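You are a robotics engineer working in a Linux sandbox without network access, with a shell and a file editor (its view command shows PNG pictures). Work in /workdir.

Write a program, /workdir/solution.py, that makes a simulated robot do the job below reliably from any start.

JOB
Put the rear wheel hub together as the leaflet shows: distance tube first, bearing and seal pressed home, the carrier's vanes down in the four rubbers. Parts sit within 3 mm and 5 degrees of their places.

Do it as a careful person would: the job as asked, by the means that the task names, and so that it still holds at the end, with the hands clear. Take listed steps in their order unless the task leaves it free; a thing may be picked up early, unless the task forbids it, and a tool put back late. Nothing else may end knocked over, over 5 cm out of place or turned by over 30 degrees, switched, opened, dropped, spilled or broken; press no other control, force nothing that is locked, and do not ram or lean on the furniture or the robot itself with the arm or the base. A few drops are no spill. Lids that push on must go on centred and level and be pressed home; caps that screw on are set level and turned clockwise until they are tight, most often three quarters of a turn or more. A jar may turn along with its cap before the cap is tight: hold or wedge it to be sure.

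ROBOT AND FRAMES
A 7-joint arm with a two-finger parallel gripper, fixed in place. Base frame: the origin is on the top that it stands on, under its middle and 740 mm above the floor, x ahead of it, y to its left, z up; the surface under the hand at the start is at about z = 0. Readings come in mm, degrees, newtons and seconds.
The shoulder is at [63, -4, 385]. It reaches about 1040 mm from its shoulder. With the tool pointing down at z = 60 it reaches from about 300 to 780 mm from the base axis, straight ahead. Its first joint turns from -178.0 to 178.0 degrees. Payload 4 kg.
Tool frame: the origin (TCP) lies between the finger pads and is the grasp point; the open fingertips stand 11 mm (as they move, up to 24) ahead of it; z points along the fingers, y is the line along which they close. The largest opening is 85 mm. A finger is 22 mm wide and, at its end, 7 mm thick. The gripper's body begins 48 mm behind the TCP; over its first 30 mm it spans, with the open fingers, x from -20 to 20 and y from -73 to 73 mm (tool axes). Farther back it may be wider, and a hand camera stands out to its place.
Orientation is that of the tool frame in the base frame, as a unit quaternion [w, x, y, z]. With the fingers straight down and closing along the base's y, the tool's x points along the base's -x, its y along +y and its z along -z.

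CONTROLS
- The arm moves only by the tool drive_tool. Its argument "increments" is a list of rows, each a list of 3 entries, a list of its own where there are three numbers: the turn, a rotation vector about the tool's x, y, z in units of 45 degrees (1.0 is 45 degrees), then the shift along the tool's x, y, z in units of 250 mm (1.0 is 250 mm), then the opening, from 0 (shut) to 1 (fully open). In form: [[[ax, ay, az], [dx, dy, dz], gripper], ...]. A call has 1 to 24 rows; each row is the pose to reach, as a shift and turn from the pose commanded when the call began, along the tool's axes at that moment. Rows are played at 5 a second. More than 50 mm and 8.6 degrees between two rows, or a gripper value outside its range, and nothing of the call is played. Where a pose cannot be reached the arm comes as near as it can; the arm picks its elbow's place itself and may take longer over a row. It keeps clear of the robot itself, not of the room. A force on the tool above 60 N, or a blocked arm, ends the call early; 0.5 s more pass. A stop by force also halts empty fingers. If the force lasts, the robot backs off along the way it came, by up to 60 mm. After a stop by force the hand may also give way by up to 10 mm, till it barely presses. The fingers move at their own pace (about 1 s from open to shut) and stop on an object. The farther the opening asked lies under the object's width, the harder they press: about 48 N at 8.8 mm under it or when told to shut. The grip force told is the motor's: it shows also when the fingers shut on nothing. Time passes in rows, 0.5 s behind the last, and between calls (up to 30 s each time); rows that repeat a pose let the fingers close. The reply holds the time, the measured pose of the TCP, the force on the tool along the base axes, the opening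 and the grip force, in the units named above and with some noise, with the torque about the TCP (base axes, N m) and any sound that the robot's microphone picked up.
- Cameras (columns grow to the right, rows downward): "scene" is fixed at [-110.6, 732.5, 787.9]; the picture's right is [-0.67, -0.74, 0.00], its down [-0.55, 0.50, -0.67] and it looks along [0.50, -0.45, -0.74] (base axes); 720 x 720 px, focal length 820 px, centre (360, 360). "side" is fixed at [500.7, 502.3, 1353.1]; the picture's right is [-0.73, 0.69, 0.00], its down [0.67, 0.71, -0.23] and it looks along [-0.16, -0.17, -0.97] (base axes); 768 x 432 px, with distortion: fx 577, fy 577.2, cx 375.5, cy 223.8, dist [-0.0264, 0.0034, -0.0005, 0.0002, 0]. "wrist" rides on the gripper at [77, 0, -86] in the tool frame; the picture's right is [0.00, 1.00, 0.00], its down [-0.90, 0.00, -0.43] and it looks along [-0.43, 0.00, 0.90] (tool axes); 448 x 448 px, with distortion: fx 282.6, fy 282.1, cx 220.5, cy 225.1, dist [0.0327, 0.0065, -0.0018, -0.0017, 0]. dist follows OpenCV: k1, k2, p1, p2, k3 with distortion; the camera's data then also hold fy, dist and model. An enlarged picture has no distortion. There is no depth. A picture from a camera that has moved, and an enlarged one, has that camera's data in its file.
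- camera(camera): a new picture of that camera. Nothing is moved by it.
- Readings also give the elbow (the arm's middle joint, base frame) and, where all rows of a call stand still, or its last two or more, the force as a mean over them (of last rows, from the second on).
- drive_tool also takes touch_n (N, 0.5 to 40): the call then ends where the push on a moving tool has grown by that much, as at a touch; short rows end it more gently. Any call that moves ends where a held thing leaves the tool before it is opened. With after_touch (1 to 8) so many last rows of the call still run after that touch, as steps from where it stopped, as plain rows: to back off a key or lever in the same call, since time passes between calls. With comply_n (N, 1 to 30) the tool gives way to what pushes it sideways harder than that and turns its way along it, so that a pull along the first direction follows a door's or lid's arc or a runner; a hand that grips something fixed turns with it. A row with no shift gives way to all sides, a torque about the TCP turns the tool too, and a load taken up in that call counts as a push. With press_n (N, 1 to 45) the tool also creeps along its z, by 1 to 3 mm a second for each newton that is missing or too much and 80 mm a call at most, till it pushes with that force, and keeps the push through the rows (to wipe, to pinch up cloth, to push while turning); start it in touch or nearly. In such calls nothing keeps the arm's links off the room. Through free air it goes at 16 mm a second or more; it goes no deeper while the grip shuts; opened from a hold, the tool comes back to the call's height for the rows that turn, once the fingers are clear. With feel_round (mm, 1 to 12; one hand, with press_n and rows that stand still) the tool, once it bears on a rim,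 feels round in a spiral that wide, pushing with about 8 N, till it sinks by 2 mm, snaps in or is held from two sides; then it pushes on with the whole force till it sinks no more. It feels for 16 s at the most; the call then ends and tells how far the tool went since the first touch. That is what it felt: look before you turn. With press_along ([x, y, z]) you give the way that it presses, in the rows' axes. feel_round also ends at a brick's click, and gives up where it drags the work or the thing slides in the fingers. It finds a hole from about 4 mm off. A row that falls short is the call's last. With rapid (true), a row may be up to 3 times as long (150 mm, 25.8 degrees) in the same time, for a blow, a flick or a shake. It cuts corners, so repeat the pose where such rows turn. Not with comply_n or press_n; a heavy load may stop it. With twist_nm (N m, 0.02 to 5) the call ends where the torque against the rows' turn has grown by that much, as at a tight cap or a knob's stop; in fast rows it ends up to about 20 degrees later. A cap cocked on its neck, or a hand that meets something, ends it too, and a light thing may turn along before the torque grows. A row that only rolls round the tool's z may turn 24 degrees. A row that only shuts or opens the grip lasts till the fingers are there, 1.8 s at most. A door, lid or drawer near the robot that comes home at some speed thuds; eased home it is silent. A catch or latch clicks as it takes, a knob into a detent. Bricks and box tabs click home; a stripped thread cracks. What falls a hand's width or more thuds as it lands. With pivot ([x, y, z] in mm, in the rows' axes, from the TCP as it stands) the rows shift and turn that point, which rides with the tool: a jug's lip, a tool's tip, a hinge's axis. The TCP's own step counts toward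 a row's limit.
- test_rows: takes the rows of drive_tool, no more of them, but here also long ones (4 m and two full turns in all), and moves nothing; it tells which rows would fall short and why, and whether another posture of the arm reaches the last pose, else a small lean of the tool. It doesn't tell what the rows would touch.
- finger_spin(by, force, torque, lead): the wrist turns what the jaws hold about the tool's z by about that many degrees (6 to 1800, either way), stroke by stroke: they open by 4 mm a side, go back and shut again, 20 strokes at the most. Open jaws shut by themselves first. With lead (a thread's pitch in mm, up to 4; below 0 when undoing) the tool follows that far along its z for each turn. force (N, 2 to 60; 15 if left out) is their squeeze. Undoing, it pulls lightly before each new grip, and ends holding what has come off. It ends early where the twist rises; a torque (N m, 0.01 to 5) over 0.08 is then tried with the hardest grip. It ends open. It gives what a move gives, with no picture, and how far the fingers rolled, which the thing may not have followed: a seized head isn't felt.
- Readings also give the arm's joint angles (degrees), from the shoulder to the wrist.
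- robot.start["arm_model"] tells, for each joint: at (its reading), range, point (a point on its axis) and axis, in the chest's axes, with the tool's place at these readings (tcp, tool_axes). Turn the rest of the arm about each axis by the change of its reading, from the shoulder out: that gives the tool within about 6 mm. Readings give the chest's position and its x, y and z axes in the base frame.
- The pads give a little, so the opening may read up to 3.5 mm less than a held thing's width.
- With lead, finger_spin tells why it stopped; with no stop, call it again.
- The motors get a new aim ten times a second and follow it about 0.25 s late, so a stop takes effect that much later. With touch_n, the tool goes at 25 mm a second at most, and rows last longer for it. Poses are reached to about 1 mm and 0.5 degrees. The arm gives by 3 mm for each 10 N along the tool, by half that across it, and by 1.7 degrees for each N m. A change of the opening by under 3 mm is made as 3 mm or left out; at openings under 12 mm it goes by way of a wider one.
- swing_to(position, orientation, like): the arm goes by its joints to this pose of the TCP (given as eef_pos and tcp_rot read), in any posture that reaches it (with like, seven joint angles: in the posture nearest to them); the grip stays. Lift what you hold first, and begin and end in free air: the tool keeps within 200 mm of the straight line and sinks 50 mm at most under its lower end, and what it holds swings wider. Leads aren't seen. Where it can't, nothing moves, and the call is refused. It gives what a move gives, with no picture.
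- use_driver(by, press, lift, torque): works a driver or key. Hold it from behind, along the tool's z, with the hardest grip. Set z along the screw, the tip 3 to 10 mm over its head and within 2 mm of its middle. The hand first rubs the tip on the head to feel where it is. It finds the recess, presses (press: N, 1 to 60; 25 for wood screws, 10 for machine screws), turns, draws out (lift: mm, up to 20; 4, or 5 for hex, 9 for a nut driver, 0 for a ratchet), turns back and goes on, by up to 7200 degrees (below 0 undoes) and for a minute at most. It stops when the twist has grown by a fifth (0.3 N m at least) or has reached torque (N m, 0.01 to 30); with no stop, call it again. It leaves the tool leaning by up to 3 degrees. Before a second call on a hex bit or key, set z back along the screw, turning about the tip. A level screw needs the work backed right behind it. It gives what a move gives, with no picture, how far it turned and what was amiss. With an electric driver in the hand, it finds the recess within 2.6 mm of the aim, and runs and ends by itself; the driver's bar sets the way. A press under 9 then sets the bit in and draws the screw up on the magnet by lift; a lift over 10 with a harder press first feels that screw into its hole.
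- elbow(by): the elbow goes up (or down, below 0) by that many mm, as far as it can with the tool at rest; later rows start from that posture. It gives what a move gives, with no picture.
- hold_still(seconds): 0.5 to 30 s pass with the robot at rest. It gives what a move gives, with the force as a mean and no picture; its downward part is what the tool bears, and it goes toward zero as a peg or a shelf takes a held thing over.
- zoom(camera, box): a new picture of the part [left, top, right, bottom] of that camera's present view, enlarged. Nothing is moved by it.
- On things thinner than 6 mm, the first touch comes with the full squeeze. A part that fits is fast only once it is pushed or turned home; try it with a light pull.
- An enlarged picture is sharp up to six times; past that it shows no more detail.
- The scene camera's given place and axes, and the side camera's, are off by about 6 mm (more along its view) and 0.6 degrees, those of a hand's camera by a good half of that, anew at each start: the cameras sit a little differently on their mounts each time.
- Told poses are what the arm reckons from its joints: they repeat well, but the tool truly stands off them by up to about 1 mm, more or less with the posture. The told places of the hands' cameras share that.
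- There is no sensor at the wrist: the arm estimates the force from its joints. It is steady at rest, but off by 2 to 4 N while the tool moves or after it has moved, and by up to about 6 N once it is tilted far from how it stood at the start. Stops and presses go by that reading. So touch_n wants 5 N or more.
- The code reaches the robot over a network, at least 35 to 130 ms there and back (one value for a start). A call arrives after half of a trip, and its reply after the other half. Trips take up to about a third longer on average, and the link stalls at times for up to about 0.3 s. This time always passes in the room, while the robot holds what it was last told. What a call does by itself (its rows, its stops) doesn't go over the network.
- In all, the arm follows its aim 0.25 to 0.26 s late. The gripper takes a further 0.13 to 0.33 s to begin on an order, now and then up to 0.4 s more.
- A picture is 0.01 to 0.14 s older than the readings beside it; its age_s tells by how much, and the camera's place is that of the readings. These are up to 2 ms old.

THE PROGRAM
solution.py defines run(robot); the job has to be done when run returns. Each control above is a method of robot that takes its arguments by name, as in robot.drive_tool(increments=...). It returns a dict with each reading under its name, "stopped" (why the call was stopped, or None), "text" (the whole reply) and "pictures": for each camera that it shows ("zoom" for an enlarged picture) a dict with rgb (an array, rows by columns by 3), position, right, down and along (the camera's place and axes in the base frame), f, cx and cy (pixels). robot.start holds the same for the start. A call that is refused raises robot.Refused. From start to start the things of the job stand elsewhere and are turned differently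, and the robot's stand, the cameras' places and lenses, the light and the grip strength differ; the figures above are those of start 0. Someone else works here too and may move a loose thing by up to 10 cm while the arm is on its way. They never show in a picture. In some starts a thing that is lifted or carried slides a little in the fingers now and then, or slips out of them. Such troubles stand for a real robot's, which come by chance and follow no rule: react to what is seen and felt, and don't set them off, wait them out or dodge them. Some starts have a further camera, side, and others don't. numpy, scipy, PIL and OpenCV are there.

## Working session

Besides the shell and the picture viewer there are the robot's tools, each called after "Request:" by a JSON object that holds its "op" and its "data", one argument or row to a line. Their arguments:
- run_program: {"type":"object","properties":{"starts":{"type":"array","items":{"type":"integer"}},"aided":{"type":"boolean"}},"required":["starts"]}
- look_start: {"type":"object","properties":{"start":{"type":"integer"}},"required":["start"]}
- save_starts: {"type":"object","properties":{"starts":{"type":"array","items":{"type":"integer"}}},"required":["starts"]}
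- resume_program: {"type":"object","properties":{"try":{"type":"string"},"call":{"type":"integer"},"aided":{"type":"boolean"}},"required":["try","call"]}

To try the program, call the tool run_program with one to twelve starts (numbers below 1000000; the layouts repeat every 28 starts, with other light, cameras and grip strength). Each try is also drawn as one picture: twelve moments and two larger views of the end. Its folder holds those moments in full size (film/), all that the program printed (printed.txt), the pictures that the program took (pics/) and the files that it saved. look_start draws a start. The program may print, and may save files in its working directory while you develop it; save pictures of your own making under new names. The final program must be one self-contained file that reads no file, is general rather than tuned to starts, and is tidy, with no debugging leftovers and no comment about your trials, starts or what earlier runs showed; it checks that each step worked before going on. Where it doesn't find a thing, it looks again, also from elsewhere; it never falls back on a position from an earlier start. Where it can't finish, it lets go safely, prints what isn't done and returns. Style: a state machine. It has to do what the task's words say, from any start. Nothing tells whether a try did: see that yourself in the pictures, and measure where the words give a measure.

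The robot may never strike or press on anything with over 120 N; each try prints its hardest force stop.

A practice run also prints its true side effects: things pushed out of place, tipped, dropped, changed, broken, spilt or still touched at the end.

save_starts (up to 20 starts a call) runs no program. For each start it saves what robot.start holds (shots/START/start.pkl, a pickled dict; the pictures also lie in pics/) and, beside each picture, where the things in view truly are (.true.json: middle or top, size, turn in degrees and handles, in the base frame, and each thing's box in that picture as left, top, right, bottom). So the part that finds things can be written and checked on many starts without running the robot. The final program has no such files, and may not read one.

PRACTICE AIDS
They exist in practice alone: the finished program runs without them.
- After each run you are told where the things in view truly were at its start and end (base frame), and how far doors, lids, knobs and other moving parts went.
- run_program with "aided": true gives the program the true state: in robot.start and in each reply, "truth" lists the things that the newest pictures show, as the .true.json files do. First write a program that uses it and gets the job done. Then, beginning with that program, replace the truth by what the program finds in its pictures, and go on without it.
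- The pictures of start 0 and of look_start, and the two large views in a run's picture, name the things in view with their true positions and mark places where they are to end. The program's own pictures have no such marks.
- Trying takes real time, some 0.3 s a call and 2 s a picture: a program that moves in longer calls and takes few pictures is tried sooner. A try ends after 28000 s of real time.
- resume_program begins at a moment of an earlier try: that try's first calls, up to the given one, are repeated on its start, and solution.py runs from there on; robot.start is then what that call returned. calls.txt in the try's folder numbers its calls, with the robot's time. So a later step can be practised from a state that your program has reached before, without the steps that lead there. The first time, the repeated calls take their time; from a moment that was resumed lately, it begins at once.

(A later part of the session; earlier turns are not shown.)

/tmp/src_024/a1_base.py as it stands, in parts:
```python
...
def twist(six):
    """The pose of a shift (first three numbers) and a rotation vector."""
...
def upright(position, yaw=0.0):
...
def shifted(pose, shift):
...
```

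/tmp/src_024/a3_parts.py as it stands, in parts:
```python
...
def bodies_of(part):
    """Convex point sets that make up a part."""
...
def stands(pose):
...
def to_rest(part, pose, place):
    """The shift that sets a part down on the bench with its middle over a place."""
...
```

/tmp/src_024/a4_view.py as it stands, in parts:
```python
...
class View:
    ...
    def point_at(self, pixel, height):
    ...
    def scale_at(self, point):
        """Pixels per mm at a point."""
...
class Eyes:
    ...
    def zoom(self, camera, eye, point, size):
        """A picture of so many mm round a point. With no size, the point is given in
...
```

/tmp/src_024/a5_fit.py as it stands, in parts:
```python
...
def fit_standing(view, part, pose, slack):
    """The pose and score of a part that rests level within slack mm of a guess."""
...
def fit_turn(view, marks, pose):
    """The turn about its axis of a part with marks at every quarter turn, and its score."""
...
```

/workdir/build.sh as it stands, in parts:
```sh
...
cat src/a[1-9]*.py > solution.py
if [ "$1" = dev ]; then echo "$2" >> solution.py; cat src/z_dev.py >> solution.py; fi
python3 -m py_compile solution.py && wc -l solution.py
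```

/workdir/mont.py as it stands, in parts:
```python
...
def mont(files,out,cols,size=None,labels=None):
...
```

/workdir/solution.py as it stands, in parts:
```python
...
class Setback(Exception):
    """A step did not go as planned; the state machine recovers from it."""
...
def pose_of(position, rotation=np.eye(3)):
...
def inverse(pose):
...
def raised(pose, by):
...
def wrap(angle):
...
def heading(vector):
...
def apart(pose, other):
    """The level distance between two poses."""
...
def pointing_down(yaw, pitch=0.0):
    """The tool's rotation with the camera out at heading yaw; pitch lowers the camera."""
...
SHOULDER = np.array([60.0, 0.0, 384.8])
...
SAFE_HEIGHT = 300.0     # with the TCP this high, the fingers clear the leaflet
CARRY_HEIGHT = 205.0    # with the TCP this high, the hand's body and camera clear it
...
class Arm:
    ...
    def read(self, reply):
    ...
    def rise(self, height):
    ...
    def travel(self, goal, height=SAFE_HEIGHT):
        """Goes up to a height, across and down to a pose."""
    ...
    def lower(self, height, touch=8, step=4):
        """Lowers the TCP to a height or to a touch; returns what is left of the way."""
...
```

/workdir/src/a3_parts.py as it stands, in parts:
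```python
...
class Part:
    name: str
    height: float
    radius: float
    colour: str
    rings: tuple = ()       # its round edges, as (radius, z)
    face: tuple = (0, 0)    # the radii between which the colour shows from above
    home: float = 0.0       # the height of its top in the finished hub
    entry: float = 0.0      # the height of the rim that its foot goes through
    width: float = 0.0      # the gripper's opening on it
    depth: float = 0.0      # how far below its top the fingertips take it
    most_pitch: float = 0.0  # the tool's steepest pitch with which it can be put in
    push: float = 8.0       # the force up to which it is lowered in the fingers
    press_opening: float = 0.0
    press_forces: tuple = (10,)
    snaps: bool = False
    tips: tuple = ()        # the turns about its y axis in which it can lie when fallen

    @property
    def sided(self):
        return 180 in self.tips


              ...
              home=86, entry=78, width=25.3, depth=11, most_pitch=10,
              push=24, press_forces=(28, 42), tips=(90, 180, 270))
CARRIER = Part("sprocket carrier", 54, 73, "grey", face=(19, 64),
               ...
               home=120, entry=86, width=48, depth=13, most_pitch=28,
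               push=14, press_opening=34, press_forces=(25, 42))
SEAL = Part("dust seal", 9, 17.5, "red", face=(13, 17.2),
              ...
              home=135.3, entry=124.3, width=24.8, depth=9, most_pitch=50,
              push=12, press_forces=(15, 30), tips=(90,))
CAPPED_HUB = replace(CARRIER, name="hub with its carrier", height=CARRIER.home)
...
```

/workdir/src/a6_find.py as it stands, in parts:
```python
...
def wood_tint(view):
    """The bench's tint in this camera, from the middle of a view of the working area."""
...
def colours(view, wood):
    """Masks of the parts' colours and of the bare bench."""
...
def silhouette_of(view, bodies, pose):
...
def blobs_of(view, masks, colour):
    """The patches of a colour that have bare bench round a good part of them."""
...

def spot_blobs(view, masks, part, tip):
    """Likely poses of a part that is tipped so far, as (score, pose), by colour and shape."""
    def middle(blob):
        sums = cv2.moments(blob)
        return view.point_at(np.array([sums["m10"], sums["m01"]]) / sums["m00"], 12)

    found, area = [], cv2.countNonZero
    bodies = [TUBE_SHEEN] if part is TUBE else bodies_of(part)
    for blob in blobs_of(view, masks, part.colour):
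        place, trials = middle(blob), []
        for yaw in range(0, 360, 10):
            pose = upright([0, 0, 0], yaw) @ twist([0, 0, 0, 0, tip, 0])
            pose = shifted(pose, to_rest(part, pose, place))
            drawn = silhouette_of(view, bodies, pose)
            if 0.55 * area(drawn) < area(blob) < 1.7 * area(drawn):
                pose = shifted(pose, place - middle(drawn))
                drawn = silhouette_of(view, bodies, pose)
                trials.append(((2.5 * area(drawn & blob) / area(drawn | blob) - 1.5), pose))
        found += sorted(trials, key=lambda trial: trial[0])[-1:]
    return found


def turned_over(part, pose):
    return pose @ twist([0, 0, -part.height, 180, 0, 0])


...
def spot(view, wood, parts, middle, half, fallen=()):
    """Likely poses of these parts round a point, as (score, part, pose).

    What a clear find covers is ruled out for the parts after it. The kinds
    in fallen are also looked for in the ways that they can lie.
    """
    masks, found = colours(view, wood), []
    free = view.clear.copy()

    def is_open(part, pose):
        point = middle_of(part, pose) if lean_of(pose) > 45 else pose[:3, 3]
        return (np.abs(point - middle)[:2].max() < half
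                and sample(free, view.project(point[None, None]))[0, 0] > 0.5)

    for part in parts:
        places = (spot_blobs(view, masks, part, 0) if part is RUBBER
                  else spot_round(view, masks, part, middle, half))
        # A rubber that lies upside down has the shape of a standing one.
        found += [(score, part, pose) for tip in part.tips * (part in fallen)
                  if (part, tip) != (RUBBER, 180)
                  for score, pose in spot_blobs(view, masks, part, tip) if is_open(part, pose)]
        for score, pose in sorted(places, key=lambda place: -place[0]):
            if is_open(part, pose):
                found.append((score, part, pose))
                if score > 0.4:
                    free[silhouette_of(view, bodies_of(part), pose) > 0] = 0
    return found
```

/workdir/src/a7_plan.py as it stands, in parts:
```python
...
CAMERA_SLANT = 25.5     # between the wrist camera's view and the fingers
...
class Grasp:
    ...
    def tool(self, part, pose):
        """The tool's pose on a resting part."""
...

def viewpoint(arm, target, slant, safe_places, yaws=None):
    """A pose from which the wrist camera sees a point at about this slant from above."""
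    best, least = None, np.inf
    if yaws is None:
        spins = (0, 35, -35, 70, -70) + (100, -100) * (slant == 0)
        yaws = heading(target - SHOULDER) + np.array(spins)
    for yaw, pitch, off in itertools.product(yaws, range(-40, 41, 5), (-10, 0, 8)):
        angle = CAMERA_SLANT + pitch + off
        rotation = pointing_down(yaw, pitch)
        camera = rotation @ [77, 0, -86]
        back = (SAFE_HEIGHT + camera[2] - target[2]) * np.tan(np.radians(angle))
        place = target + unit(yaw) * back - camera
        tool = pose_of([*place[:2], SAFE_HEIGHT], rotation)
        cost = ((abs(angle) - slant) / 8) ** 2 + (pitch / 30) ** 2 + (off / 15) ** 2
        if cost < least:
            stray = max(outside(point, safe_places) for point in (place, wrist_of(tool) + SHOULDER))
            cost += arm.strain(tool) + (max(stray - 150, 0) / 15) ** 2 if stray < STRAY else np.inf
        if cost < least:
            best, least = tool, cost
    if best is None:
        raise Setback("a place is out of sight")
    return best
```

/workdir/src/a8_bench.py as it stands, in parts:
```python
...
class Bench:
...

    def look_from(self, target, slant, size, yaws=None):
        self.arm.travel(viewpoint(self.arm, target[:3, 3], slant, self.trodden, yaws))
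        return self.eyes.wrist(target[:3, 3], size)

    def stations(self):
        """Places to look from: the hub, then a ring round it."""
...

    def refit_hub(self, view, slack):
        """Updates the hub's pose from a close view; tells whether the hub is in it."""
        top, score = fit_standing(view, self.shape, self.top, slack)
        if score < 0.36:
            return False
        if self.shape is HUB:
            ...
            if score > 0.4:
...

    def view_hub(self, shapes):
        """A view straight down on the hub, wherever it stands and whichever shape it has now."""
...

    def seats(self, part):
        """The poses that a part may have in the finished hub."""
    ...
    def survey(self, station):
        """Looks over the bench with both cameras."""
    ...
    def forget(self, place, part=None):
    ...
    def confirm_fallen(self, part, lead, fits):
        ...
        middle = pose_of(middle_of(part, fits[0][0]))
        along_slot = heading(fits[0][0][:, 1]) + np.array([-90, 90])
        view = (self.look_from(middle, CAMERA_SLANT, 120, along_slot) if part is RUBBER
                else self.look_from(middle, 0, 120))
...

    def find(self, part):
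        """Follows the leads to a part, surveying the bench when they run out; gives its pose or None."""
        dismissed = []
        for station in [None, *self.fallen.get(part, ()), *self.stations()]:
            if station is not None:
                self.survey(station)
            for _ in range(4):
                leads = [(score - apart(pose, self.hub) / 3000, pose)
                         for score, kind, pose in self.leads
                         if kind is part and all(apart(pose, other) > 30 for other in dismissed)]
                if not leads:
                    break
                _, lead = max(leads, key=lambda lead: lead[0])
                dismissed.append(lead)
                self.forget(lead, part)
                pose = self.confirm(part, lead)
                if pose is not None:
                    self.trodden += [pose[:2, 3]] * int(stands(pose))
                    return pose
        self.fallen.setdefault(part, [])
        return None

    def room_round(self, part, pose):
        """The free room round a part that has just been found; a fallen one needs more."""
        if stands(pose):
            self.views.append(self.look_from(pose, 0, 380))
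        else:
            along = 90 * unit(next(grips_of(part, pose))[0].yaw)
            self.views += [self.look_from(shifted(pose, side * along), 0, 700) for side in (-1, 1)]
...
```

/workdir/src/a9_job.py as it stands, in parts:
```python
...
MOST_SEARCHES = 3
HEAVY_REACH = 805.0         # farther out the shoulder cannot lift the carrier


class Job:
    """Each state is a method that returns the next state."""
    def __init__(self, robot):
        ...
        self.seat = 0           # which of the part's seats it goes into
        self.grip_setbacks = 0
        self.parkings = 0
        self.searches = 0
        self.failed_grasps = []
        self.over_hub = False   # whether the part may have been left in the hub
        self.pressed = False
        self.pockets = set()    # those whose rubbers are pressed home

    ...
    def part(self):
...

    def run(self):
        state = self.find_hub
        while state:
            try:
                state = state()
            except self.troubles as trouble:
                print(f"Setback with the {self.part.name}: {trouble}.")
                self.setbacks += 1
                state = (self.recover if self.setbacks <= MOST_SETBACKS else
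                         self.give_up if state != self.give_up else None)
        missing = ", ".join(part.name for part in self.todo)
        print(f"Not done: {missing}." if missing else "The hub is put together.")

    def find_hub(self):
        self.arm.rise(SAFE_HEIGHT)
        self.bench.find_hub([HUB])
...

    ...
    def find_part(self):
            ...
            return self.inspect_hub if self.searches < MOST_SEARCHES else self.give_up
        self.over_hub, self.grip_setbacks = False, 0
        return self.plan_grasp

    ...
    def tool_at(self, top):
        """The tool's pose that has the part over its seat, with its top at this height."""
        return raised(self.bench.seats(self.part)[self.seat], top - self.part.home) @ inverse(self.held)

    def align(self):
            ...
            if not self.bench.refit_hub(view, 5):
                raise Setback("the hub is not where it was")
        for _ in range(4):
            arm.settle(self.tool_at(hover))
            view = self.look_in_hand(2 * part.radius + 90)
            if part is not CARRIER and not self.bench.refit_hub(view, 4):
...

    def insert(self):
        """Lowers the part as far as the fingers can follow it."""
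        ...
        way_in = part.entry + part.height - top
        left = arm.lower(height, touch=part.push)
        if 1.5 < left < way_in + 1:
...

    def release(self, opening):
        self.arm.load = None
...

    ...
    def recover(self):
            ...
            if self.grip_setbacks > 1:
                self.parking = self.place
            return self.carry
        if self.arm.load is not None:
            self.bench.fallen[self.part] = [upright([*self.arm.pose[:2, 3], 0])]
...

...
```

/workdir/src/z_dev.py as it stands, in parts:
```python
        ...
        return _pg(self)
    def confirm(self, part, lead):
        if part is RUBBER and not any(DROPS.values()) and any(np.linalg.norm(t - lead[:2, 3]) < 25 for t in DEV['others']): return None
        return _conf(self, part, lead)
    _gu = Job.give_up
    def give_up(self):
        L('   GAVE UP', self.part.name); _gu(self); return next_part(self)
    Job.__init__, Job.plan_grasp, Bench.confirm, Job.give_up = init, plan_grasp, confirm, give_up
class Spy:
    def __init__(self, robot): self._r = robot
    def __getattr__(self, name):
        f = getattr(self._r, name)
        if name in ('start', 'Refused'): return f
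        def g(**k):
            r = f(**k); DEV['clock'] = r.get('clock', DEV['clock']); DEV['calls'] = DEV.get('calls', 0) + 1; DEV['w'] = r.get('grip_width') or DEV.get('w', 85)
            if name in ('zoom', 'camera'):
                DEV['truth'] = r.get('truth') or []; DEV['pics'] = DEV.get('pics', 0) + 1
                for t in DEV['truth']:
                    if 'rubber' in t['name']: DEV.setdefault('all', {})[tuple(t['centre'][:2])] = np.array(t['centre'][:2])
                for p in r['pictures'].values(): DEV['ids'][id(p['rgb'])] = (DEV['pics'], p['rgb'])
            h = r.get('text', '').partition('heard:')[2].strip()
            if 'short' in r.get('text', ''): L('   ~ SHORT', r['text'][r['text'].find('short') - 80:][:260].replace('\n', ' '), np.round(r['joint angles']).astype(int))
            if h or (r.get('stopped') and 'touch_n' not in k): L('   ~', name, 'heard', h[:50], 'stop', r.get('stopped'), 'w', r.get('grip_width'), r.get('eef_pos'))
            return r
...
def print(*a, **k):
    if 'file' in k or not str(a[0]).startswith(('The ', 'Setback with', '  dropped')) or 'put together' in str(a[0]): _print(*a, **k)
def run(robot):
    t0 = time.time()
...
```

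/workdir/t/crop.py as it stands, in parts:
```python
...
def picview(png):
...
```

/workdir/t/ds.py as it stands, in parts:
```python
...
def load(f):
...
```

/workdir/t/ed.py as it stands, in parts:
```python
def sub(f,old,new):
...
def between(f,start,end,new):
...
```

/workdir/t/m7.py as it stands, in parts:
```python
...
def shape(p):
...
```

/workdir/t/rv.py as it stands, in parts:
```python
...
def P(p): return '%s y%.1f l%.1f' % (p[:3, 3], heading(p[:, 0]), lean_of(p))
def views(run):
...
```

```bash
cd /workdir && python3 - <<'E'
exec(open('/workdir/t/ed.py').read())
# parts: pushes
sub('a3_parts',"    push: float = 8.0       # the force up to which it is lowered in the fingers\n","    pushes: tuple = (8, 20)  # the forces up to which it is lowered in the fingers\n")
sub('a3_parts',"push=24, press","pushes=(24, 36), press")
sub('a3_parts',"push=14, press","pushes=(14, 26), press")
sub('a3_parts',"push=12, press","pushes=(6,), press")
# viewpoint
between('a7_plan','def viewpoint(','        rotation = pointing_down(yaw, pitch)\n','''def viewpoint(arm, target, slant, safe_places, sides=None):
    """A pose from which the wrist camera sees a point at about this slant from above.

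    With sides, the camera stands off the point at one of these headings.
    """
    best, least = None, np.inf
    if sides is None:
        spins = np.array((0, 35, -35, 70, -70) + (100, -100) * (slant == 0))
        stances = itertools.product(heading(target - SHOULDER) + spins, {slant, -slant})
    else:
        stances = [stance for side in sides for stance in ((side, slant), (side + 180, -slant))]
    for (yaw, wanted), pitch, off in itertools.product(stances, range(-40, 41, 5), (-10, 0, 8)):
        angle = CAMERA_SLANT + pitch + off
''')
sub('a7_plan',"cost = ((abs(angle) - slant) / 8) ** 2","cost = ((angle - wanted) / 8) ** 2")
sub('a8_bench','''    def look_from(self, target, slant, size, yaws=None):
        self.arm.travel(viewpoint(self.arm, target[:3, 3], slant, self.trodden, yaws))''','''    def look_from(self, target, slant, size, sides=None):
        self.arm.travel(viewpoint(self.arm, target[:3, 3], slant, self.trodden, sides))''')
sub('a8_bench','''    def confirm(self, part, lead):
        """The exact pose of the part at a lead, or None if it is not there."""
        self.views = [self.look_from(lead, CAMERA_SLANT, 340)]''','''    def confirm(self, part, lead, sides):
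        """The exact pose of the part at a lead, or None if it is not there."""
        self.views = [self.look_from(lead, CAMERA_SLANT, 340, sides)]''')
sub('a8_bench','''        along_slot = heading(fits[0][0][:, 1]) + np.array([-90, 90])
''','''        clear_side = heading((self.views[0].eye - middle)[:, 3])
        along_slot = [side for side in heading(fits[0][0][:, 1]) + np.array([-90, 90])
                      if abs(wrap(side - clear_side)) < 110]
''')
between('a8_bench','    def find(self, part):','        self.fallen.setdefault(part, [])','''    def find(self, part):
        """Follows the leads to a part, surveying the bench when they run out; gives its pose or None.

        A good lead that comes up again gets a second look, from the hub's side.
        """
        followed = []

        def looks_at(pose):
            return sum(apart(pose, other) < 30 for other in followed)

        for station in [None, *self.fallen.get(part, ()), *self.stations()]:
            if station is not None:
                self.survey(station)
            for _ in range(4):
                leads = [(score - apart(pose, self.hub) / 3000, pose)
                         for score, kind, pose in self.leads
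                         if kind is part and looks_at(pose) <= (score > 0.5)]
                if not leads:
                    break
                _, lead = max(leads, key=lambda lead: lead[0])
                hub_side = heading((self.hub - lead)[:, 3]) + np.array([0, -30, 30])
                self.forget(lead, part)
                pose = self.confirm(part, lead, hub_side if looks_at(lead) else None)
                if pose is not None:
                    self.trodden += [pose[:2, 3]] * int(stands(pose))
                    return pose
                followed.append(lead)
''')
between('a8_bench','    def refit_hub(self','    def view_hub(','''    def refit_hub(self, view, slack, guide=None):
        """Updates the hub's pose from a close view of its top, or of a part that sits in it.

        Tells whether the hub is in the view.
        """
        guide = guide or self.shape
        pose, score = fit_standing(view, guide, raised(self.hub, guide.home - HUB.height), slack)
        if score < 0.36:
            return False
        if guide is HUB:
            turned, score = fit_turn(view, RIBS, pose)
            if score > 0.4:
                pose = turned
        self.hub = raised(pose, HUB.height - guide.home)
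        return True

''')
# job
sub('a9_job',"HEAVY_REACH = 805.0         # farther out the shoulder cannot lift the carrier\n","""HEAVY_REACH = 805.0         # farther out the shoulder cannot lift the carrier
# A part that catches on the rim of its seat is tried again so far along the tool's x and y.
NUDGES = ((0, 0), (-0.7, 0), (-0.4, 0.6), (-0.4, -0.6), (0.4, 0.6), (0.4, -0.6), (-1.3, 0))
""")
sub('a9_job',"        self.grip_setbacks = 0\n        self.parkings","        self.grip_setbacks = 0\n        self.catches = 0\n        self.parkings")
between('a9_job','    def run(self):','    def find_hub(self)','''    def run(self):
        closing = {self.give_up: self.set_down, self.set_down: self.withdraw, self.withdraw: None}
        state = self.find_hub
        while state:
            try:
                state = state()
            except self.troubles as trouble:
                print(f"Setback in {state.__name__}: {trouble}.")
                self.setbacks += 1
                state = closing.get(
                    state, self.recover if self.setbacks <= MOST_SETBACKS else self.give_up)
        missing = ", ".join(part.name for part in self.todo)
        print(f"Not done: {missing}." if missing else "The hub is put together.")

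''')
sub('a9_job',"        self.over_hub, self.grip_setbacks = False, 0\n","        self.over_hub = False\n        self.grip_setbacks = self.catches = 0\n")
sub('a9_job','''        return raised(self.bench.seats(self.part)[self.seat], top - self.part.home) @ inverse(self.held)
''','''        seat = raised(self.bench.seats(self.part)[self.seat], top - self.part.home)
        return seat @ inverse(self.held) @ pose_of([*NUDGES[self.catches % len(NUDGES)], 0])
''')
sub('a9_job','''                raise Setback("the hub is not where it was")
            if apart(self.tool_at(hover)''','''                raise Setback("the hub is not where it was")
            if part is COLLAR:
                self.bench.refit_hub(view, 0.6, SEAL)
            if apart(self.tool_at(hover)''')
between('a9_job',"        left = arm.lower(height, touch=part.push)","    def release(",'''        for push in part.pushes:
            left = arm.lower(height, touch=push, step=min(push / 4, 4))
            if not 1.5 < left < way_in + 1:
                break
        if left < max(1.8, way_in / 2):
            return self.let_go
        self.catches += 1
        if self.catches % len(NUDGES) == 0:
            raise Setback("it does not go into its seat")
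        return self.align

''')
sub('a9_job','''                self.parking = self.place
            return self.carry''','''                self.parking = self.place
                self.held = inverse(self.grasp.tool(self.part, self.place)) @ self.place
            return self.carry''')
between('a9_job','    def give_up(self):','def run(robot)','''    def give_up(self):
        """Takes a held part back to where it came from."""
        if self.arm.holding:
            self.arm.travel(raised(self.grasp.tool(self.part, self.place), 70), CARRY_HEIGHT)
        return self.set_down

    def set_down(self):
        if self.arm.holding:
            self.arm.lower(self.grasp.tool(self.part, self.place)[2, 3] - 5)
        return self.withdraw

    def withdraw(self):
        if self.arm.load is not None:
            self.release(self.grasp.opening)
        self.arm.rise(SAFE_HEIGHT)


''')
s=open('src/z_dev.py').read()
s=s.replace("def confirm(self, part, lead):","def confirm(self, part, lead, sides):").replace("_conf(self, part, lead)","_conf(self, part, lead, sides)")
s=s.replace("'Setback with'","'Setback in'")
s=s.replace("class Spy:","""try: SKIP
except NameError: SKIP = 0
if SKIP:
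    _init0 = Job.__init__
    def init0(self, robot):
        _init0(self, robot); self.todo = self.todo[SKIP:]; self.calibrated = SKIP > 6
    Job.__init__ = init0
class Spy:""")
open('src/z_dev.py','w').write(s)
E
cat t/ed.py build.sh; grep -n "def viewpoint" -A32 src/a7_plan.py; ./build.sh dev "SKIP = 2"; python3 -m pyflakes solution.py 2>&1 | head
```

```text
def sub(f,old,new):
    f='/workdir/src/'+f+'.py'; s=open(f).read(); assert s.count(old)==1,(f,s.count(old),old); open(f,'w').write(s.replace(old,new))
def between(f,start,end,new):
    f='/workdir/src/'+f+'.py'; s=open(f).read(); a=s.index(start); b=s.index(end,a+1) if end else len(s); open(f,'w').write(s[:a]+new+s[b:])
#!/bin/sh
cd /workdir
cat src/a[1-9]*.py > solution.py
if [ "$1" = dev ]; then echo "$2" >> solution.py; cat src/z_dev.py >> solution.py; fi
python3 -m py_compile solution.py && wc -l solution.py
192:def viewpoint(arm, target, slant, safe_places, sides=None):
193-    """A pose from which the wrist camera sees a point at about this slant from above.
194-
195-    With sides, the camera stands off the point at one of these headings.
196-    """
197-    best, least = None, np.inf
198-    if sides is None:
199-        spins = np.array((0, 35, -35, 70, -70) + (100, -100) * (slant == 0))
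200-        stances = itertools.product(heading(target - SHOULDER) + spins, {slant, -slant})
201-    else:
202-        stances = [stance for side in sides for stance in ((side, slant), (side + 180, -slant))]
203-    for (yaw, wanted), pitch, off in itertools.product(stances, range(-40, 41, 5), (-10, 0, 8)):
204-        angle = CAMERA_SLANT + pitch + off
205-        rotation = pointing_down(yaw, pitch)
206-        camera = rotation @ [77, 0, -86]
207-        back = (SAFE_HEIGHT + camera[2] - target[2]) * np.tan(np.radians(angle))
208-        place = target + unit(yaw) * back - camera
209-        tool = pose_of([*place[:2], SAFE_HEIGHT], rotation)
210-        cost = ((angle - wanted) / 8) ** 2 + (pitch / 30) ** 2 + (off / 15) ** 2
211-        if cost < least:
212-            stray = max(outside(point, safe_places) for point in (place, wrist_of(tool) + SHOULDER))
213-            cost += arm.strain(tool) + (max(stray - 150, 0) / 15) ** 2 if stray < STRAY else np.inf
214-        if cost < least:
215-            best, least = tool, cost
216-    if best is None:
217-        raise Setback("a place is out of sight")
218-    return best
219-
220-
1896 solution.py
python3.13: No module named pyflakes
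```

Request:
{"op": "resume_program", "data": {
  "try": "026_start85",
  "call": 357,
  "aided": true
}}

```text
start 85: the program ran to its end; ended at 1072 s after 464 calls; force stops 0; side effects: none; picture: runs/032_start85/film.png
truly, at the start (base frame, mm): rear wheel hub middle [422.0, -293.0, 39.0], turned -27.0 degrees; long distance tube middle [435.0, -433.0, 28.0], turned 104.0 degrees; sprocket carrier middle [785.0, -186.0, 27.0], turned -19.0 degrees; gold axle collar middle [608.0, -374.0, 13.0], turned -145.0 degrees; black damper rubber middle [410.0, -149.0, 14.0], turned 108.0 degrees; black damper rubber middle [134.0, -193.0, 14.0], turned -30.0 degrees; black damper rubber middle [253.0, -200.0, 14.0], turned -63.0 degrees; black damper rubber middle [209.0, -322.0, 14.0], turned 136.0 degrees; wheel bearing middle [571.0, -243.0, 6.0], turned 91.0 degrees; brown dust seal middle [705.0, -329.0, 5.0], turned -29.0 degrees; leaflet middle [407.0, 53.0, 133.0], turned 1.0 degrees
truly, at the end (base frame, mm): rear wheel hub middle [422.0, -293.0, 39.0], turned -27.0 degrees; long distance tube middle [422.0, -294.0, 42.0], turned 100.0 degrees; sprocket carrier middle [785.0, -186.0, 27.0], turned -19.0 degrees; gold axle collar middle [608.0, -374.0, 13.0], turned -145.0 degrees; black damper rubber middle [580.0, -55.0, 15.0], turned 90.0 degrees; black damper rubber middle [403.0, -329.0, 72.0], turned -118.0 degrees; black damper rubber middle [386.0, -275.0, 72.0], turned 152.0 degrees; black damper rubber middle [441.0, -258.0, 72.0], turned 62.0 degrees; wheel bearing middle [422.0, -293.0, 76.0], turned 77.0 degrees; brown dust seal middle [705.0, -329.0, 5.0], turned -29.0 degrees
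Not done: rubber, sprocket carrier, dust seal, collar.
clock 1063 calls 464 pics 361 real 803
```

```bash
cd /workdir; grep -v "^stopped" runs/032_start85/log.txt | awk '/FIND_PART/{f=1} f' | grep -v "note scene" | grep -E "rubb|[A-Z]{4}|travel|bridge|grasp" | cut -c1-190 | head -70
```

```text
 547.5 FIND_PART rubber call 38
 549.2    travel [ 444.2 -312.4  299.7] y-39.2 l9.9 q [-50  25 -15  97   9  49  -8]
 558.5    travel [ 696.1 -340.8  298.9] y-28.3 l14.7 q [-33  53 -15  46  13  68  -6]
 572.3    travel [674.8 -57.7 300.7] y-5.3 l0.3 q [-10  48 -10  53   7  80  -4]
 574.3    travel [619.7 -89.6 300.3] y-9.2 l9.9 q [-15  34 -10  82   7  55  -5]
 574.3    note wrist [('rubb', 0.39, 583, -54)]
 574.3    note wrist [('seal', 0.67, 706, -327), ('carr', 0.43, 780, -180), ('coll', 0.37, 613, -357), ('rubb', 0.28, 583, -53)]
 574.3    note wrist [('rubb', 0.33, 583, -54)]
 587.0    travel [ 576.2 -143.   300.6] y-92.8 l0.3 q [ -9  36  12  77  -8  69 -71]
 589.7    travel [ 339.3 -111.   301.6] y-79.0 l0.2 q [-12   7  12 121  -2  52 -54]
 602.2    travel [ 226.  -251.4  301.1] y0.8 l0.4 q [-71   8 -16 120   3  53  54]
 616.0    travel [ 285.  -375.1  300.8] y-103.9 l34.9 q [ -32   17    6  120   52   39 -106]
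 629.7    travel [ 447.9 -462.5  299.9] y-49.9 l29.6 q [-61  29 -17  98  21  25 -18]
 629.7 INSPECT_HUB rubber call 117
 641.4    travel [ 383.8 -263.4  300.5] y-38.9 l14.8 q [-60  15 -26 115  12  37 -11]
 641.4 PRESS_HOME rubber call 119
 652.7 INSPECT_HUB rubber call 124
 658.5    travel [ 384.2 -262.1  299.2] y-39.0 l15.1 q [-51  13 -14 116   7  36  -6]
 658.5 TICK_OFF rubber call 127
 658.5 FIND_PART rubber call 127
 663.1    travel [673.7 -57.4 299.3] y-5.4 l0.1 q [-11  48 -14  54  10  79  -6]
 666.4    travel [ 443.7 -311.   299.7] y-39.1 l9.7 q [-42  24  -5  97   3  49  -2]
 675.7    travel [ 571.6 -160.7  299. ] y-94.0 l0.3 q [-13  36   8  76  -5  68 -73]
 679.2    travel [ 696.2 -340.   299.1] y-28.0 l14.7 q [-30  52  -6  46   5  67  -2]
 691.3    travel [620.4 -87.9 299.7] y-8.8 l10.0 q [-16  34 -11  82   9  55  -6]
 691.3    note wrist [('rubb', 0.79, 582, -67), ('rubb', 0.75, 582, -67), ('rubb', 0.37, 583, -53)]
 691.3    note wrist [('seal', 0.68, 706, -326), ('rubb', 0.67, 582, -67), ('rubb', 0.64, 581, -67), ('carr', 0.45, 780, -182), ('coll', 0.4, 612, -358), ('rubb', 0.33, 583, -53)]
 691.3    note wrist [('rubb', 0.69, 581, -68), ('rubb', 0.66, 581, -68), ('rubb', 0.36, 582, -54)]
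 703.6    travel [ 339.2 -109.8  299.5] y-78.9 l0.2 q [-17   7   5 121  -1  52 -56]
 716.0    travel [ 226.2 -249.6  299.8] y0.9 l0.3 q [-73   8 -19 120   4  52  53]
 729.9    travel [ 285.  -374.6  300.1] y-103.9 l35.0 q [ -34   17    4  121   53   40 -107]
 743.6    travel [ 448.3 -461.6  299.9] y-50.0 l30.0 q [-62  29 -18  98  22  25 -19]
 743.6 INSPECT_HUB rubber call 206
 755.3    travel [ 384.3 -261.6  299.8] y-39.0 l15.1 q [-61  14 -27 116  13  37 -12]
 755.3 PRESS_HOME rubber call 208
 765.2 INSPECT_HUB rubber call 213
 769.4    travel [ 383.6 -263.   299.7] y-39.3 l14.9 q [-61  15 -27 116  12  37 -11]
 769.4 TICK_OFF rubber call 216
 769.4 FIND_PART rubber call 216
 774.2    travel [678.  -73.7 299.4] y-6.7 l0.1 q [-9 48 -6 52  4 80 -2]
 777.5    travel [ 443.6 -312.2  299. ] y-39.0 l10.1 q [-38  24   3  97  -2  48   2]
 786.9    travel [ 570.8 -161.7  299.5] y-93.8 l0.1 q [ -9  36  15  77 -10  69 -69]
 790.4    travel [ 695.1 -341.4  299.4] y-28.2 l15.1 q [-28  52   1  47  -1  66   0]
 802.6    travel [619.2 -88.9 299.7] y-8.9 l10.0 q [-12  33  -4  82   3  55  -2]
 802.6    note wrist [('rubb', 0.25, 802, -120)]
 802.6    note wrist [('seal', 0.66, 706, -326), ('rubb', 0.64, 582, -67), ('rubb', 0.61, 582, -66), ('carr', 0.43, 780, -180), ('coll', 0.37, 612, -356), ('rubb', 0.28, 583, -53)]
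 802.6    note wrist [('rubb', 0.68, 581, -68), ('rubb', 0.63, 581, -67), ('rubb', 0.35, 582, -54)]
 815.9    travel [ 662.4 -188.9  299.3] y25.5 l35.0 q [-42  38 -18  85 -27  40  73]
 821.0    travel [ 339.1 -110.8  299.4] y-79.1 l0.1 q [ -7   7  17 121  -3  52 -54]
 833.1    travel [ 225.3 -250.5  299.2] y0.9 l0.3 q [-68   8 -12 120   2  52  55]
 846.8    travel [ 284.5 -375.4  299.5] y-104.0 l35.0 q [ -29   17   11  121   51   38 -105]
 860.5    travel [ 447.3 -462.   298.9] y-50.2 l29.8 q [-58  29 -12  99  14  24 -12]
 860.5 INSPECT_HUB rubber call 298
 872.1    travel [ 383.  -263.2  298.8] y-39.3 l15.0 q [-55  14 -19 116   8  36  -8]
 872.1 FIND_PART rubber call 300
 876.6    travel [678.1 -74.  299.3] y-6.8 l0.1 q [-12  49 -14  52  11  80  -6]
 879.9    travel [ 443.  -312.2  299.2] y-39.0 l9.9 q [-44  24  -6  97   3  49  -2]
 889.2    travel [ 571.5 -161.4  299. ] y-93.9 l0.2 q [-15  36   5  77  -4  68 -74]
 892.8    travel [ 695.1 -341.4  298. ] y-28.5 l14.9 q [-31  52  -8  47   7  66  -3]
 904.9    travel [618.9 -89.  299.6] y-9.0 l9.9 q [-18  34 -14  82  10  55  -8]
 904.9    note wrist [('rubb', 0.78, 582, -67), ('rubb', 0.76, 582, -67), ('rubb', 0.37, 583, -53)]
 904.9    note wrist [('rubb', 0.69, 582, -67), ('seal', 0.68, 706, -326), ('rubb', 0.67, 581, -67), ('carr', 0.42, 780, -180), ('coll', 0.37, 613, -357), ('rubb', 0.35, 582, -53)]
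 904.9    note wrist [('rubb', 0.7, 581, -68), ('rubb', 0.67, 580, -68), ('rubb', 0.38, 581, -54)]
 917.4    travel [ 338.4 -110.1  299.7] y-79.0 l0.3 q [-20   7   2 121   0  52 -56]
 929.6    travel [ 224.4 -250.6  299.5] y0.8 l0.3 q [-78   8 -23 120   4  52  53]
 943.4    travel [ 284.5 -374.7  298.7] y-103.8 l34.9 q [ -37   17    1  120   54   40 -108]
 956.9    travel [ 447.3 -461.7  299.4] y-50.1 l30.0 q [-64  30 -20  99  24  25 -21]
 956.9 INSPECT_HUB rubber call 379
 969.6    travel [ 382.9 -263.5  299.8] y-39.2 l15.1 q [-64  15 -30 116  14  37 -13]
 969.6 FIND_PART rubber call 382
```

```bash
cd /workdir && cat > /tmp/a.py <<'E'
import sys; sys.path.insert(0,'/workdir/t')
from crop import *
out=[]
for png in sorted(glob.glob('/workdir/runs/032_start85/pics/*zoom.png')):
    v,j=picview(png)
    if np.linalg.norm(v.eye[:2,3]-[567,-238])<25 and len(out)<2:
        wood=np.array([-0.33,-0.5])
        w=wood_tint(v); print(png,v.eye[:3,3],w)
        m=colours(v,w)
        im=np.dstack([m['grey']*255,m['wood']*255,m['black']*255]).astype(np.uint8)
        Image.fromarray(im).save('/tmp/k.png'); out+=[png,'/tmp/k.png']
        print([(b.sum()) for b in blobs_of(v,m,'black')],[(t,[round(s,2) for s,_ in spot_blobs(v,m,RUBBER,t)]) for t in (0,90,270)])
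os.system('python3 /workdir/mont.py /tmp/m.png 2 448 '+' '.join(out))
E
python3 /tmp/a.py
```

```text
/workdir/runs/032_start85/pics/478_zoom.png [ 572.7 -219.1  385.3] [-0.23 -0.44]
[np.uint64(4742), np.uint64(9749), np.uint64(934)] [(0, []), (90, []), (270, [])]
```

View /tmp/m.png

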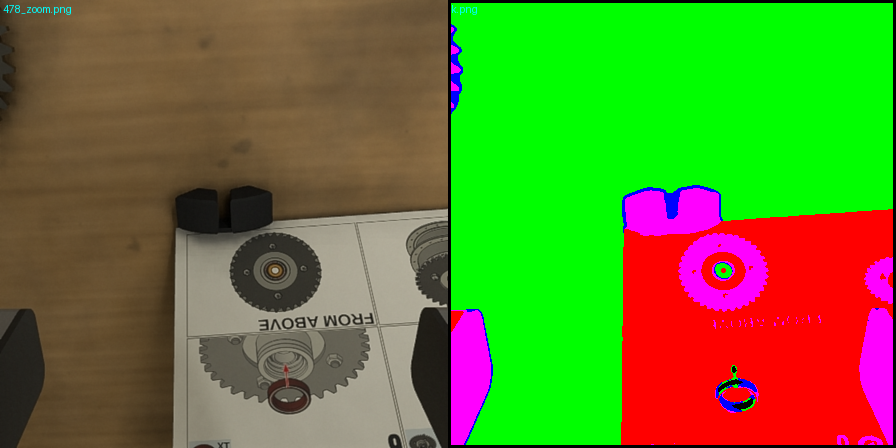

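```bash
cd /workdir && ls t/ shots | head -80; cp -r src src_bak6; python3 - <<'E'
exec(open('/workdir/t/ed.py').read())
between('a6_find','def spot_blobs(','def turned_over(','''def overlap_of(blob, drawn, reach):
    """The best overlap of a silhouette with the piece of a blob round it, and the shift to it."""
    rim = cv2.dilate(drawn, np.ones((2 * reach + 1,) * 2)) - drawn
    (left, top, wide, high), (x, y, width, height) = cv2.boundingRect(blob), cv2.boundingRect(rim)
    piece = np.pad(blob[top:top + high, left:left + wide], ((height // 2,) * 2, (width // 2,) * 2))
    inside, beside = (cv2.matchTemplate(piece, mask[y:y + height, x:x + width], cv2.TM_CCORR)
                      for mask in (drawn, rim))
    _, best, _, at = cv2.minMaxLoc(inside / (cv2.countNonZero(drawn) + beside))
    return best, np.array([left - width // 2 - x, top - height // 2 - y]) + at


def spot_blobs(view, masks, part, tip, crowded=False):
    """Likely poses of a part that is tipped so far, as (score, pose), by colour and shape.

    Where it is crowded, the part may be only a piece of a blob.
    """
    found, area = [], cv2.countNonZero
    bodies = [TUBE_SHEEN] if part is TUBE else bodies_of(part)
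    for blob in blobs_of(view, masks, part.colour):
        pixel = np.argwhere(blob).mean(axis=0)[::-1]
        place, trials = view.point_at(pixel, 12), []
        for yaw in range(0, 360, 10):
            pose = upright([0, 0, 0], yaw) @ twist([0, 0, 0, 0, tip, 0])
            pose = shifted(pose, to_rest(part, pose, place))
            drawn = silhouette_of(view, bodies, pose)
            share = area(drawn) / area(blob)
            if (0.2 if crowded else 0.6) < share < 1.8:
                overlap, shift = overlap_of(blob, drawn, int(8 * view.scale_at(place)) + 1)
                trials.append(((2.5 * overlap - 1.5) * min(share + 0.3, 1),
                               shifted(pose, view.point_at(pixel + shift, 12) - place)))
        found += sorted(trials, key=lambda trial: trial[0])[-1:]
    return found


''')
sub('a6_find',"places = (spot_blobs(view, masks, part, 0) if part is RUBBER","crowded = part is RUBBER and part in fallen\n        places = (spot_blobs(view, masks, part, 0, crowded) if part is RUBBER")
sub('a6_find',"for score, pose in spot_blobs(view, masks, part, tip) if is_open(part, pose)]","for score, pose in spot_blobs(view, masks, part, tip, crowded)\n                  if is_open(part, pose)]")
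E
cat > t/cmpblob.py <<'E'
import sys; sys.path.insert(0,'/workdir/t')
from crop import *
old={}
exec(compile(''.join(open(f).read() for f in sorted(glob.glob('/workdir/src_bak6/a[1-9]*.py'))),'old','exec'),old)
import random; random.seed(1)
rows=[];T=[0,0,0]; fp=[0,0,0]
for sd in sorted(glob.glob('/workdir/shots/*')):
    for png in glob.glob(sd+'/pics/*.png'):
        if 'side' in png or 'wrist' in png: continue
        tr=json.load(open(png[:-4]+'.true.json')); 
        tr=tr if isinstance(tr,list) else tr.get('things',tr)
        v,j=picview(png); w=wood_tint(v); m=colours(v,w)
        R=[np.array(t['centre'][:2]) for t in tr if 'rubber' in t['name']]
        res=[]
        for k,f in enumerate((lambda:old['spot_blobs'](v,m,old['RUBBER'],0),lambda:spot_blobs(v,m,RUBBER,0),lambda:spot_blobs(v,m,RUBBER,0,True))):
            t0=time.time(); F=f(); T[k]+=time.time()-t0; res.append(F)
            fp[k]+=sum(s>0.24 and min([np.linalg.norm(p[:2,3]-r) for r in R]+[99])>30 for s,p in F)
        for r in R: rows.append([max([s for s,p in F if np.linalg.norm(p[:2,3]-r)<30]+[0]) for F in res])
rows=np.array(rows); print(len(rows),(rows>0.24).sum(0),rows.mean(0),'false',fp,'time',T)
v,j=picview('/workdir/runs/032_start85/pics/478_zoom.png'); m=colours(v,wood_tint(v))
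print([(t,[(round(s,2),P(p)) for s,p in spot_blobs(v,m,RUBBER,t,True)]) for t in (0,90,270)])
E
python3 t/cmpblob.py
```

```text
shots:
0
1
10
11
12
13
2
3
4
5
6
7
8
9

t/:
a.png
b.png
bias.py
c.png
cal7.pkl
chk.py
core.py
crop.py
d1.py
d2.py
d3.py
d4.py
d5.py
d6.py
d7.py
ds.py
e8.npy
e8b.npy
ed.py
ls.py
ls2.py
m1.py
m2.py
m3.py
m4.py
m5.py
m6.py
m7.py
m8.py
m9.py
rub.pkl
rv.py
sb.sh
slides.py
slips.py
x.py
56 [55 55 55] [0.77 0.77 0.77] false [np.int64(2), np.int64(6), np.int64(10)] time [2.273468255996704, 4.496066331863403, 4.907898902893066]
[(0, [(0.3, '[760.68  70.02  28.  ] y0.0 l0.0'), (0.21, '[579.7  -56.21  28.  ] y90.0 l0.0')]), (90, [(0.35, '[750.24  88.1   15.4 ] y170.0 l90.0'), (0.31, '[578.93 -70.17  15.4 ] y-90.0 l90.0')]), (270, [(0.33, '[777.33  80.98  15.4 ] y-10.0 l90.0'), (0.35, '[578.89 -71.02  15.4 ] y-90.0 l90.0')])]
```

```bash
cd /workdir && ./build.sh dev "SKIP = 2"
```

```text
1910 solution.py
```

Request:
{"op": "resume_program", "data": {
  "try": "026_start85",
  "call": 357,
  "aided": true
}}

```text
start 85: the program ran to its end; ended at 1027 s after 379 calls; force stops 0; side effects: none; picture: runs/033_start85/film.png
truly, at the start (base frame, mm): rear wheel hub middle [422.0, -293.0, 39.0], turned -27.0 degrees; long distance tube middle [435.0, -433.0, 28.0], turned 104.0 degrees; sprocket carrier middle [785.0, -186.0, 27.0], turned -19.0 degrees; gold axle collar middle [608.0, -374.0, 13.0], turned -145.0 degrees; black damper rubber middle [410.0, -149.0, 14.0], turned 108.0 degrees; black damper rubber middle [134.0, -193.0, 14.0], turned -30.0 degrees; black damper rubber middle [253.0, -200.0, 14.0], turned -63.0 degrees; black damper rubber middle [209.0, -322.0, 14.0], turned 136.0 degrees; wheel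 bearing middle [571.0, -243.0, 6.0], turned 91.0 degrees; brown dust seal middle [705.0, -329.0, 5.0], turned -29.0 degrees; leaflet middle [407.0, 53.0, 133.0], turned 1.0 degrees
truly, at the end (base frame, mm): rear wheel hub middle [422.0, -293.0, 39.0], turned -27.0 degrees; long distance tube middle [422.0, -294.0, 42.0], turned 100.0 degrees; sprocket carrier middle [422.0, -293.0, 93.0], turned -28.0 degrees; gold axle collar middle [423.0, -293.0, 123.0], turned -157.0 degrees; black damper rubber middle [458.0, -312.0, 72.0], turned -28.0 degrees; black damper rubber middle [403.0, -329.0, 72.0], turned -118.0 degrees; black damper rubber middle [386.0, -275.0, 72.0], turned 153.0 degrees; black damper rubber middle [441.0, -258.0, 72.0], turned 62.0 degrees; wheel bearing middle [422.0, -293.0, 76.0], turned 77.0 degrees; brown dust seal middle [422.0, -293.0, 120.0], turned 17.0 degrees; leaflet middle [408.0, 55.0, 133.0], turned 1.0 degrees
The hub is put together.
clock 1027 calls 379 pics 138 real 566
```

```bash
cd /workdir && grep -v "^stopped" runs/033_start85/log.txt | awk '/FIND_PART/{f=1} f' | grep -E "SETBACK|bridge|grasp|parking|TAKE|INSERT|lower" | cut -c1-150 | head -60; awk '/ALIGN collar/{f=1} f' runs/033_start85/log.txt | cut -c1-160 | head -14
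```

```text
 671.9    lower left 5.2 push 2.1 at [ 386.4 -275.3  110.3] off [-0.1  0.2] stopped in row 11: the force o
 696.1    bridge [ 0. -1. -0.] [(1190, 0.1), (1131, 0.74)]  tilt 90
 708.6    grasp yaw -90 pitch 37 tipping -90 w 73 aside 0 direct 0 t0.0 gaps 17 42 solid 58
 712.0    parking [ 622.3 -218.6   14. ] up [ 0. -0.  1.] of 21 strain 0.0 t0.0 gaps 80 48 solid 27
 724.4    lower left 0.1 push 0.0 at [580.5 -63.8  54.3] off [0.1 0.1] 
 727.8    lower left -0.5 push 0.1 at [580.4 -63.4  22.6] off [-0.   0.5] 
 727.8 TAKE rubber call 170
 749.6    lower left 8.7 push 1.4 at [ 614.1 -215.6   23.9] off [  33.7 -151.7] stopped in row 19: the force o
 764.4    lower left 5.5 push 0.8 at [ 404.4 -329.6  110.6] off [ 0.7 -0.1] stopped in row 10: the force o
 782.2    bridge [0. 0. 1.] [(809, 0.07), (917, 0.61)] 0 tilt 0
 785.2    grasp yaw 70 pitch 0 tipping 0 w 25 aside -2 direct 1 t0.0 gaps 61 37 solid 81
 798.3    lower left 0.4 push 0.1 at [ 618.4 -217.9   58.4] off [-1.2 -0.1] 
 802.4    lower left -0.4 push -1.2 at [ 619.2 -217.9   39.7] off [-0.5 -0.3] 
 802.4 TAKE rubber call 215
 825.4 INSERT rubber call 231
 827.8    lower left 7.2 push 16.2 at [ 460.1 -313.1  109.2] off [0.6 0.3] 
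 829.0    lower left 0.5 push 16.4 at [ 460.2 -313.2  102.5] off [0.7 0.2] 
 840.4    lower left 9.8 push 0.3 at [ 457.2 -312.5  114.9] off [-0.5  0. ] stopped in row 9: the force on
 857.5    grasp yaw -19 pitch -10 tipping 0 w 48 aside 0 direct 1 t0.0 gaps 99 99 solid 222
 863.6    lower left 0.5 push -1.7 at [ 783.6 -185.    81.9] off [-0.5 -0.1] 
 868.6    lower left 0.4 push -1.4 at [ 784.3 -185.2   61.9] off [ 0.2 -0.2] 
 868.6 TAKE sprocket carrier call 263
 891.6 INSERT sprocket carrier call 280
 894.2    lower left 0.7 push -3.6 at [ 421.6 -292.5  127.8] off [0.  0.5] 
 904.2    lower left 5.9 push 1.4 at [ 421.8 -293.   143.7] off [-0.6  0.3] stopped in row 11: the force o
 920.1    grasp yaw 285 pitch 0 tipping 0 w 10 aside 12 direct 1 t0.0 gaps 66 83 solid 137
 929.6    lower left -0.1 push 1.4 at [ 694.1 -332.5   40.4] off [ 0.2 -0.2] 
 934.4    lower left -0.3 push -0.9 at [ 693.  -331.5   26.8] off [-0.7  0.7] 
 934.4 TAKE dust seal call 310
 946.9 INSERT dust seal call 319
 948.9    lower left 0.7 push 3.0 at [ 415.  -303.   145.2] off [ 0.4 -0.3] 
 960.7    lower left 6.7 push 2.5 at [ 422.9 -293.9  149.8] off [ 0.1 -0.8] stopped in row 11: the force o
 973.6    grasp yaw 330 pitch 0 tipping 0 w 25 aside 0 direct 1 t0.0 gaps 99 73 solid 67
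 982.9    lower left 0.1 push 0.6 at [ 608.3 -373.4   55. ] off [-0.1  0.6] 
 988.7    lower left -0.3 push 0.9 at [ 608.8 -373.4   38.8] off [0.3 0.4] 
 988.7 TAKE collar call 351
1005.0 INSERT collar call 365
1009.0    lower left 0.6 push -0.2 at [ 422.6 -292.9  148.9] off [0.1 0.2] 
1019.9    lower left 5.1 push 0.8 at [ 423.  -292.5  159.5] off [0.3 0.6] stopped in row 11: the force o
 994.2 ALIGN collar call 355
 997.6    travel [ 422.9 -292.7  182.5] y-42.7 l0.5 q [-41  37  -2 101   2  42  -5]
1001.6    settle res [-0.4 -0.3 -0.5] [ 0.  -0.5 -0.1]
1001.6    fit_held collar [ 423.1 -293.   157.8] y-12.3 l0.4 moved [ 0.1 -0.1 -0. ] s0.83 err [ 0.  -0.   0.3] yaw -157.0 tilt 0 f051
1001.6    fit_standing hub with its carrier [ 422.8 -293.2  120. ] y-27.4 l0.0 moved [0. 0. 0.] s0.59 err [  0.8  -0.2 -33. ] yaw -28.0 tilt 0 f052
1001.6    fit_standing dust seal [ 422.7 -293.1  124.3] y-27.4 l0.0 moved [-0.1  0.1  0. ] s0.79 err [ 0.7 -0.1 -0.2] yaw 17.0 tilt 0 f053
1005.0    settle res [ 0.4 -0.1  0.1] [ 0.3 -0.1 -0.1]
1005.0 INSERT collar call 365
1009.0    lower left 0.6 push -0.2 at [ 422.6 -292.9  148.9] off [0.1 0.2] 
1009.0 LET_GO collar call 366
1010.6    grip (32.8,) w 33.5 f 0 
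1011.8 PRESS_HOME collar call 368
1017.0    settle res [-0.  -0.4 -0.3] [ 0.  -0.3  0.1]
1019.9    lower left 5.1 push 0.8 at [ 423.  -292.5  159.5] off [0.3 0.6] stopped in row 11: the force o
```

```bash
cd /workdir && ./build.sh dev
```

```text
1910 solution.py
```

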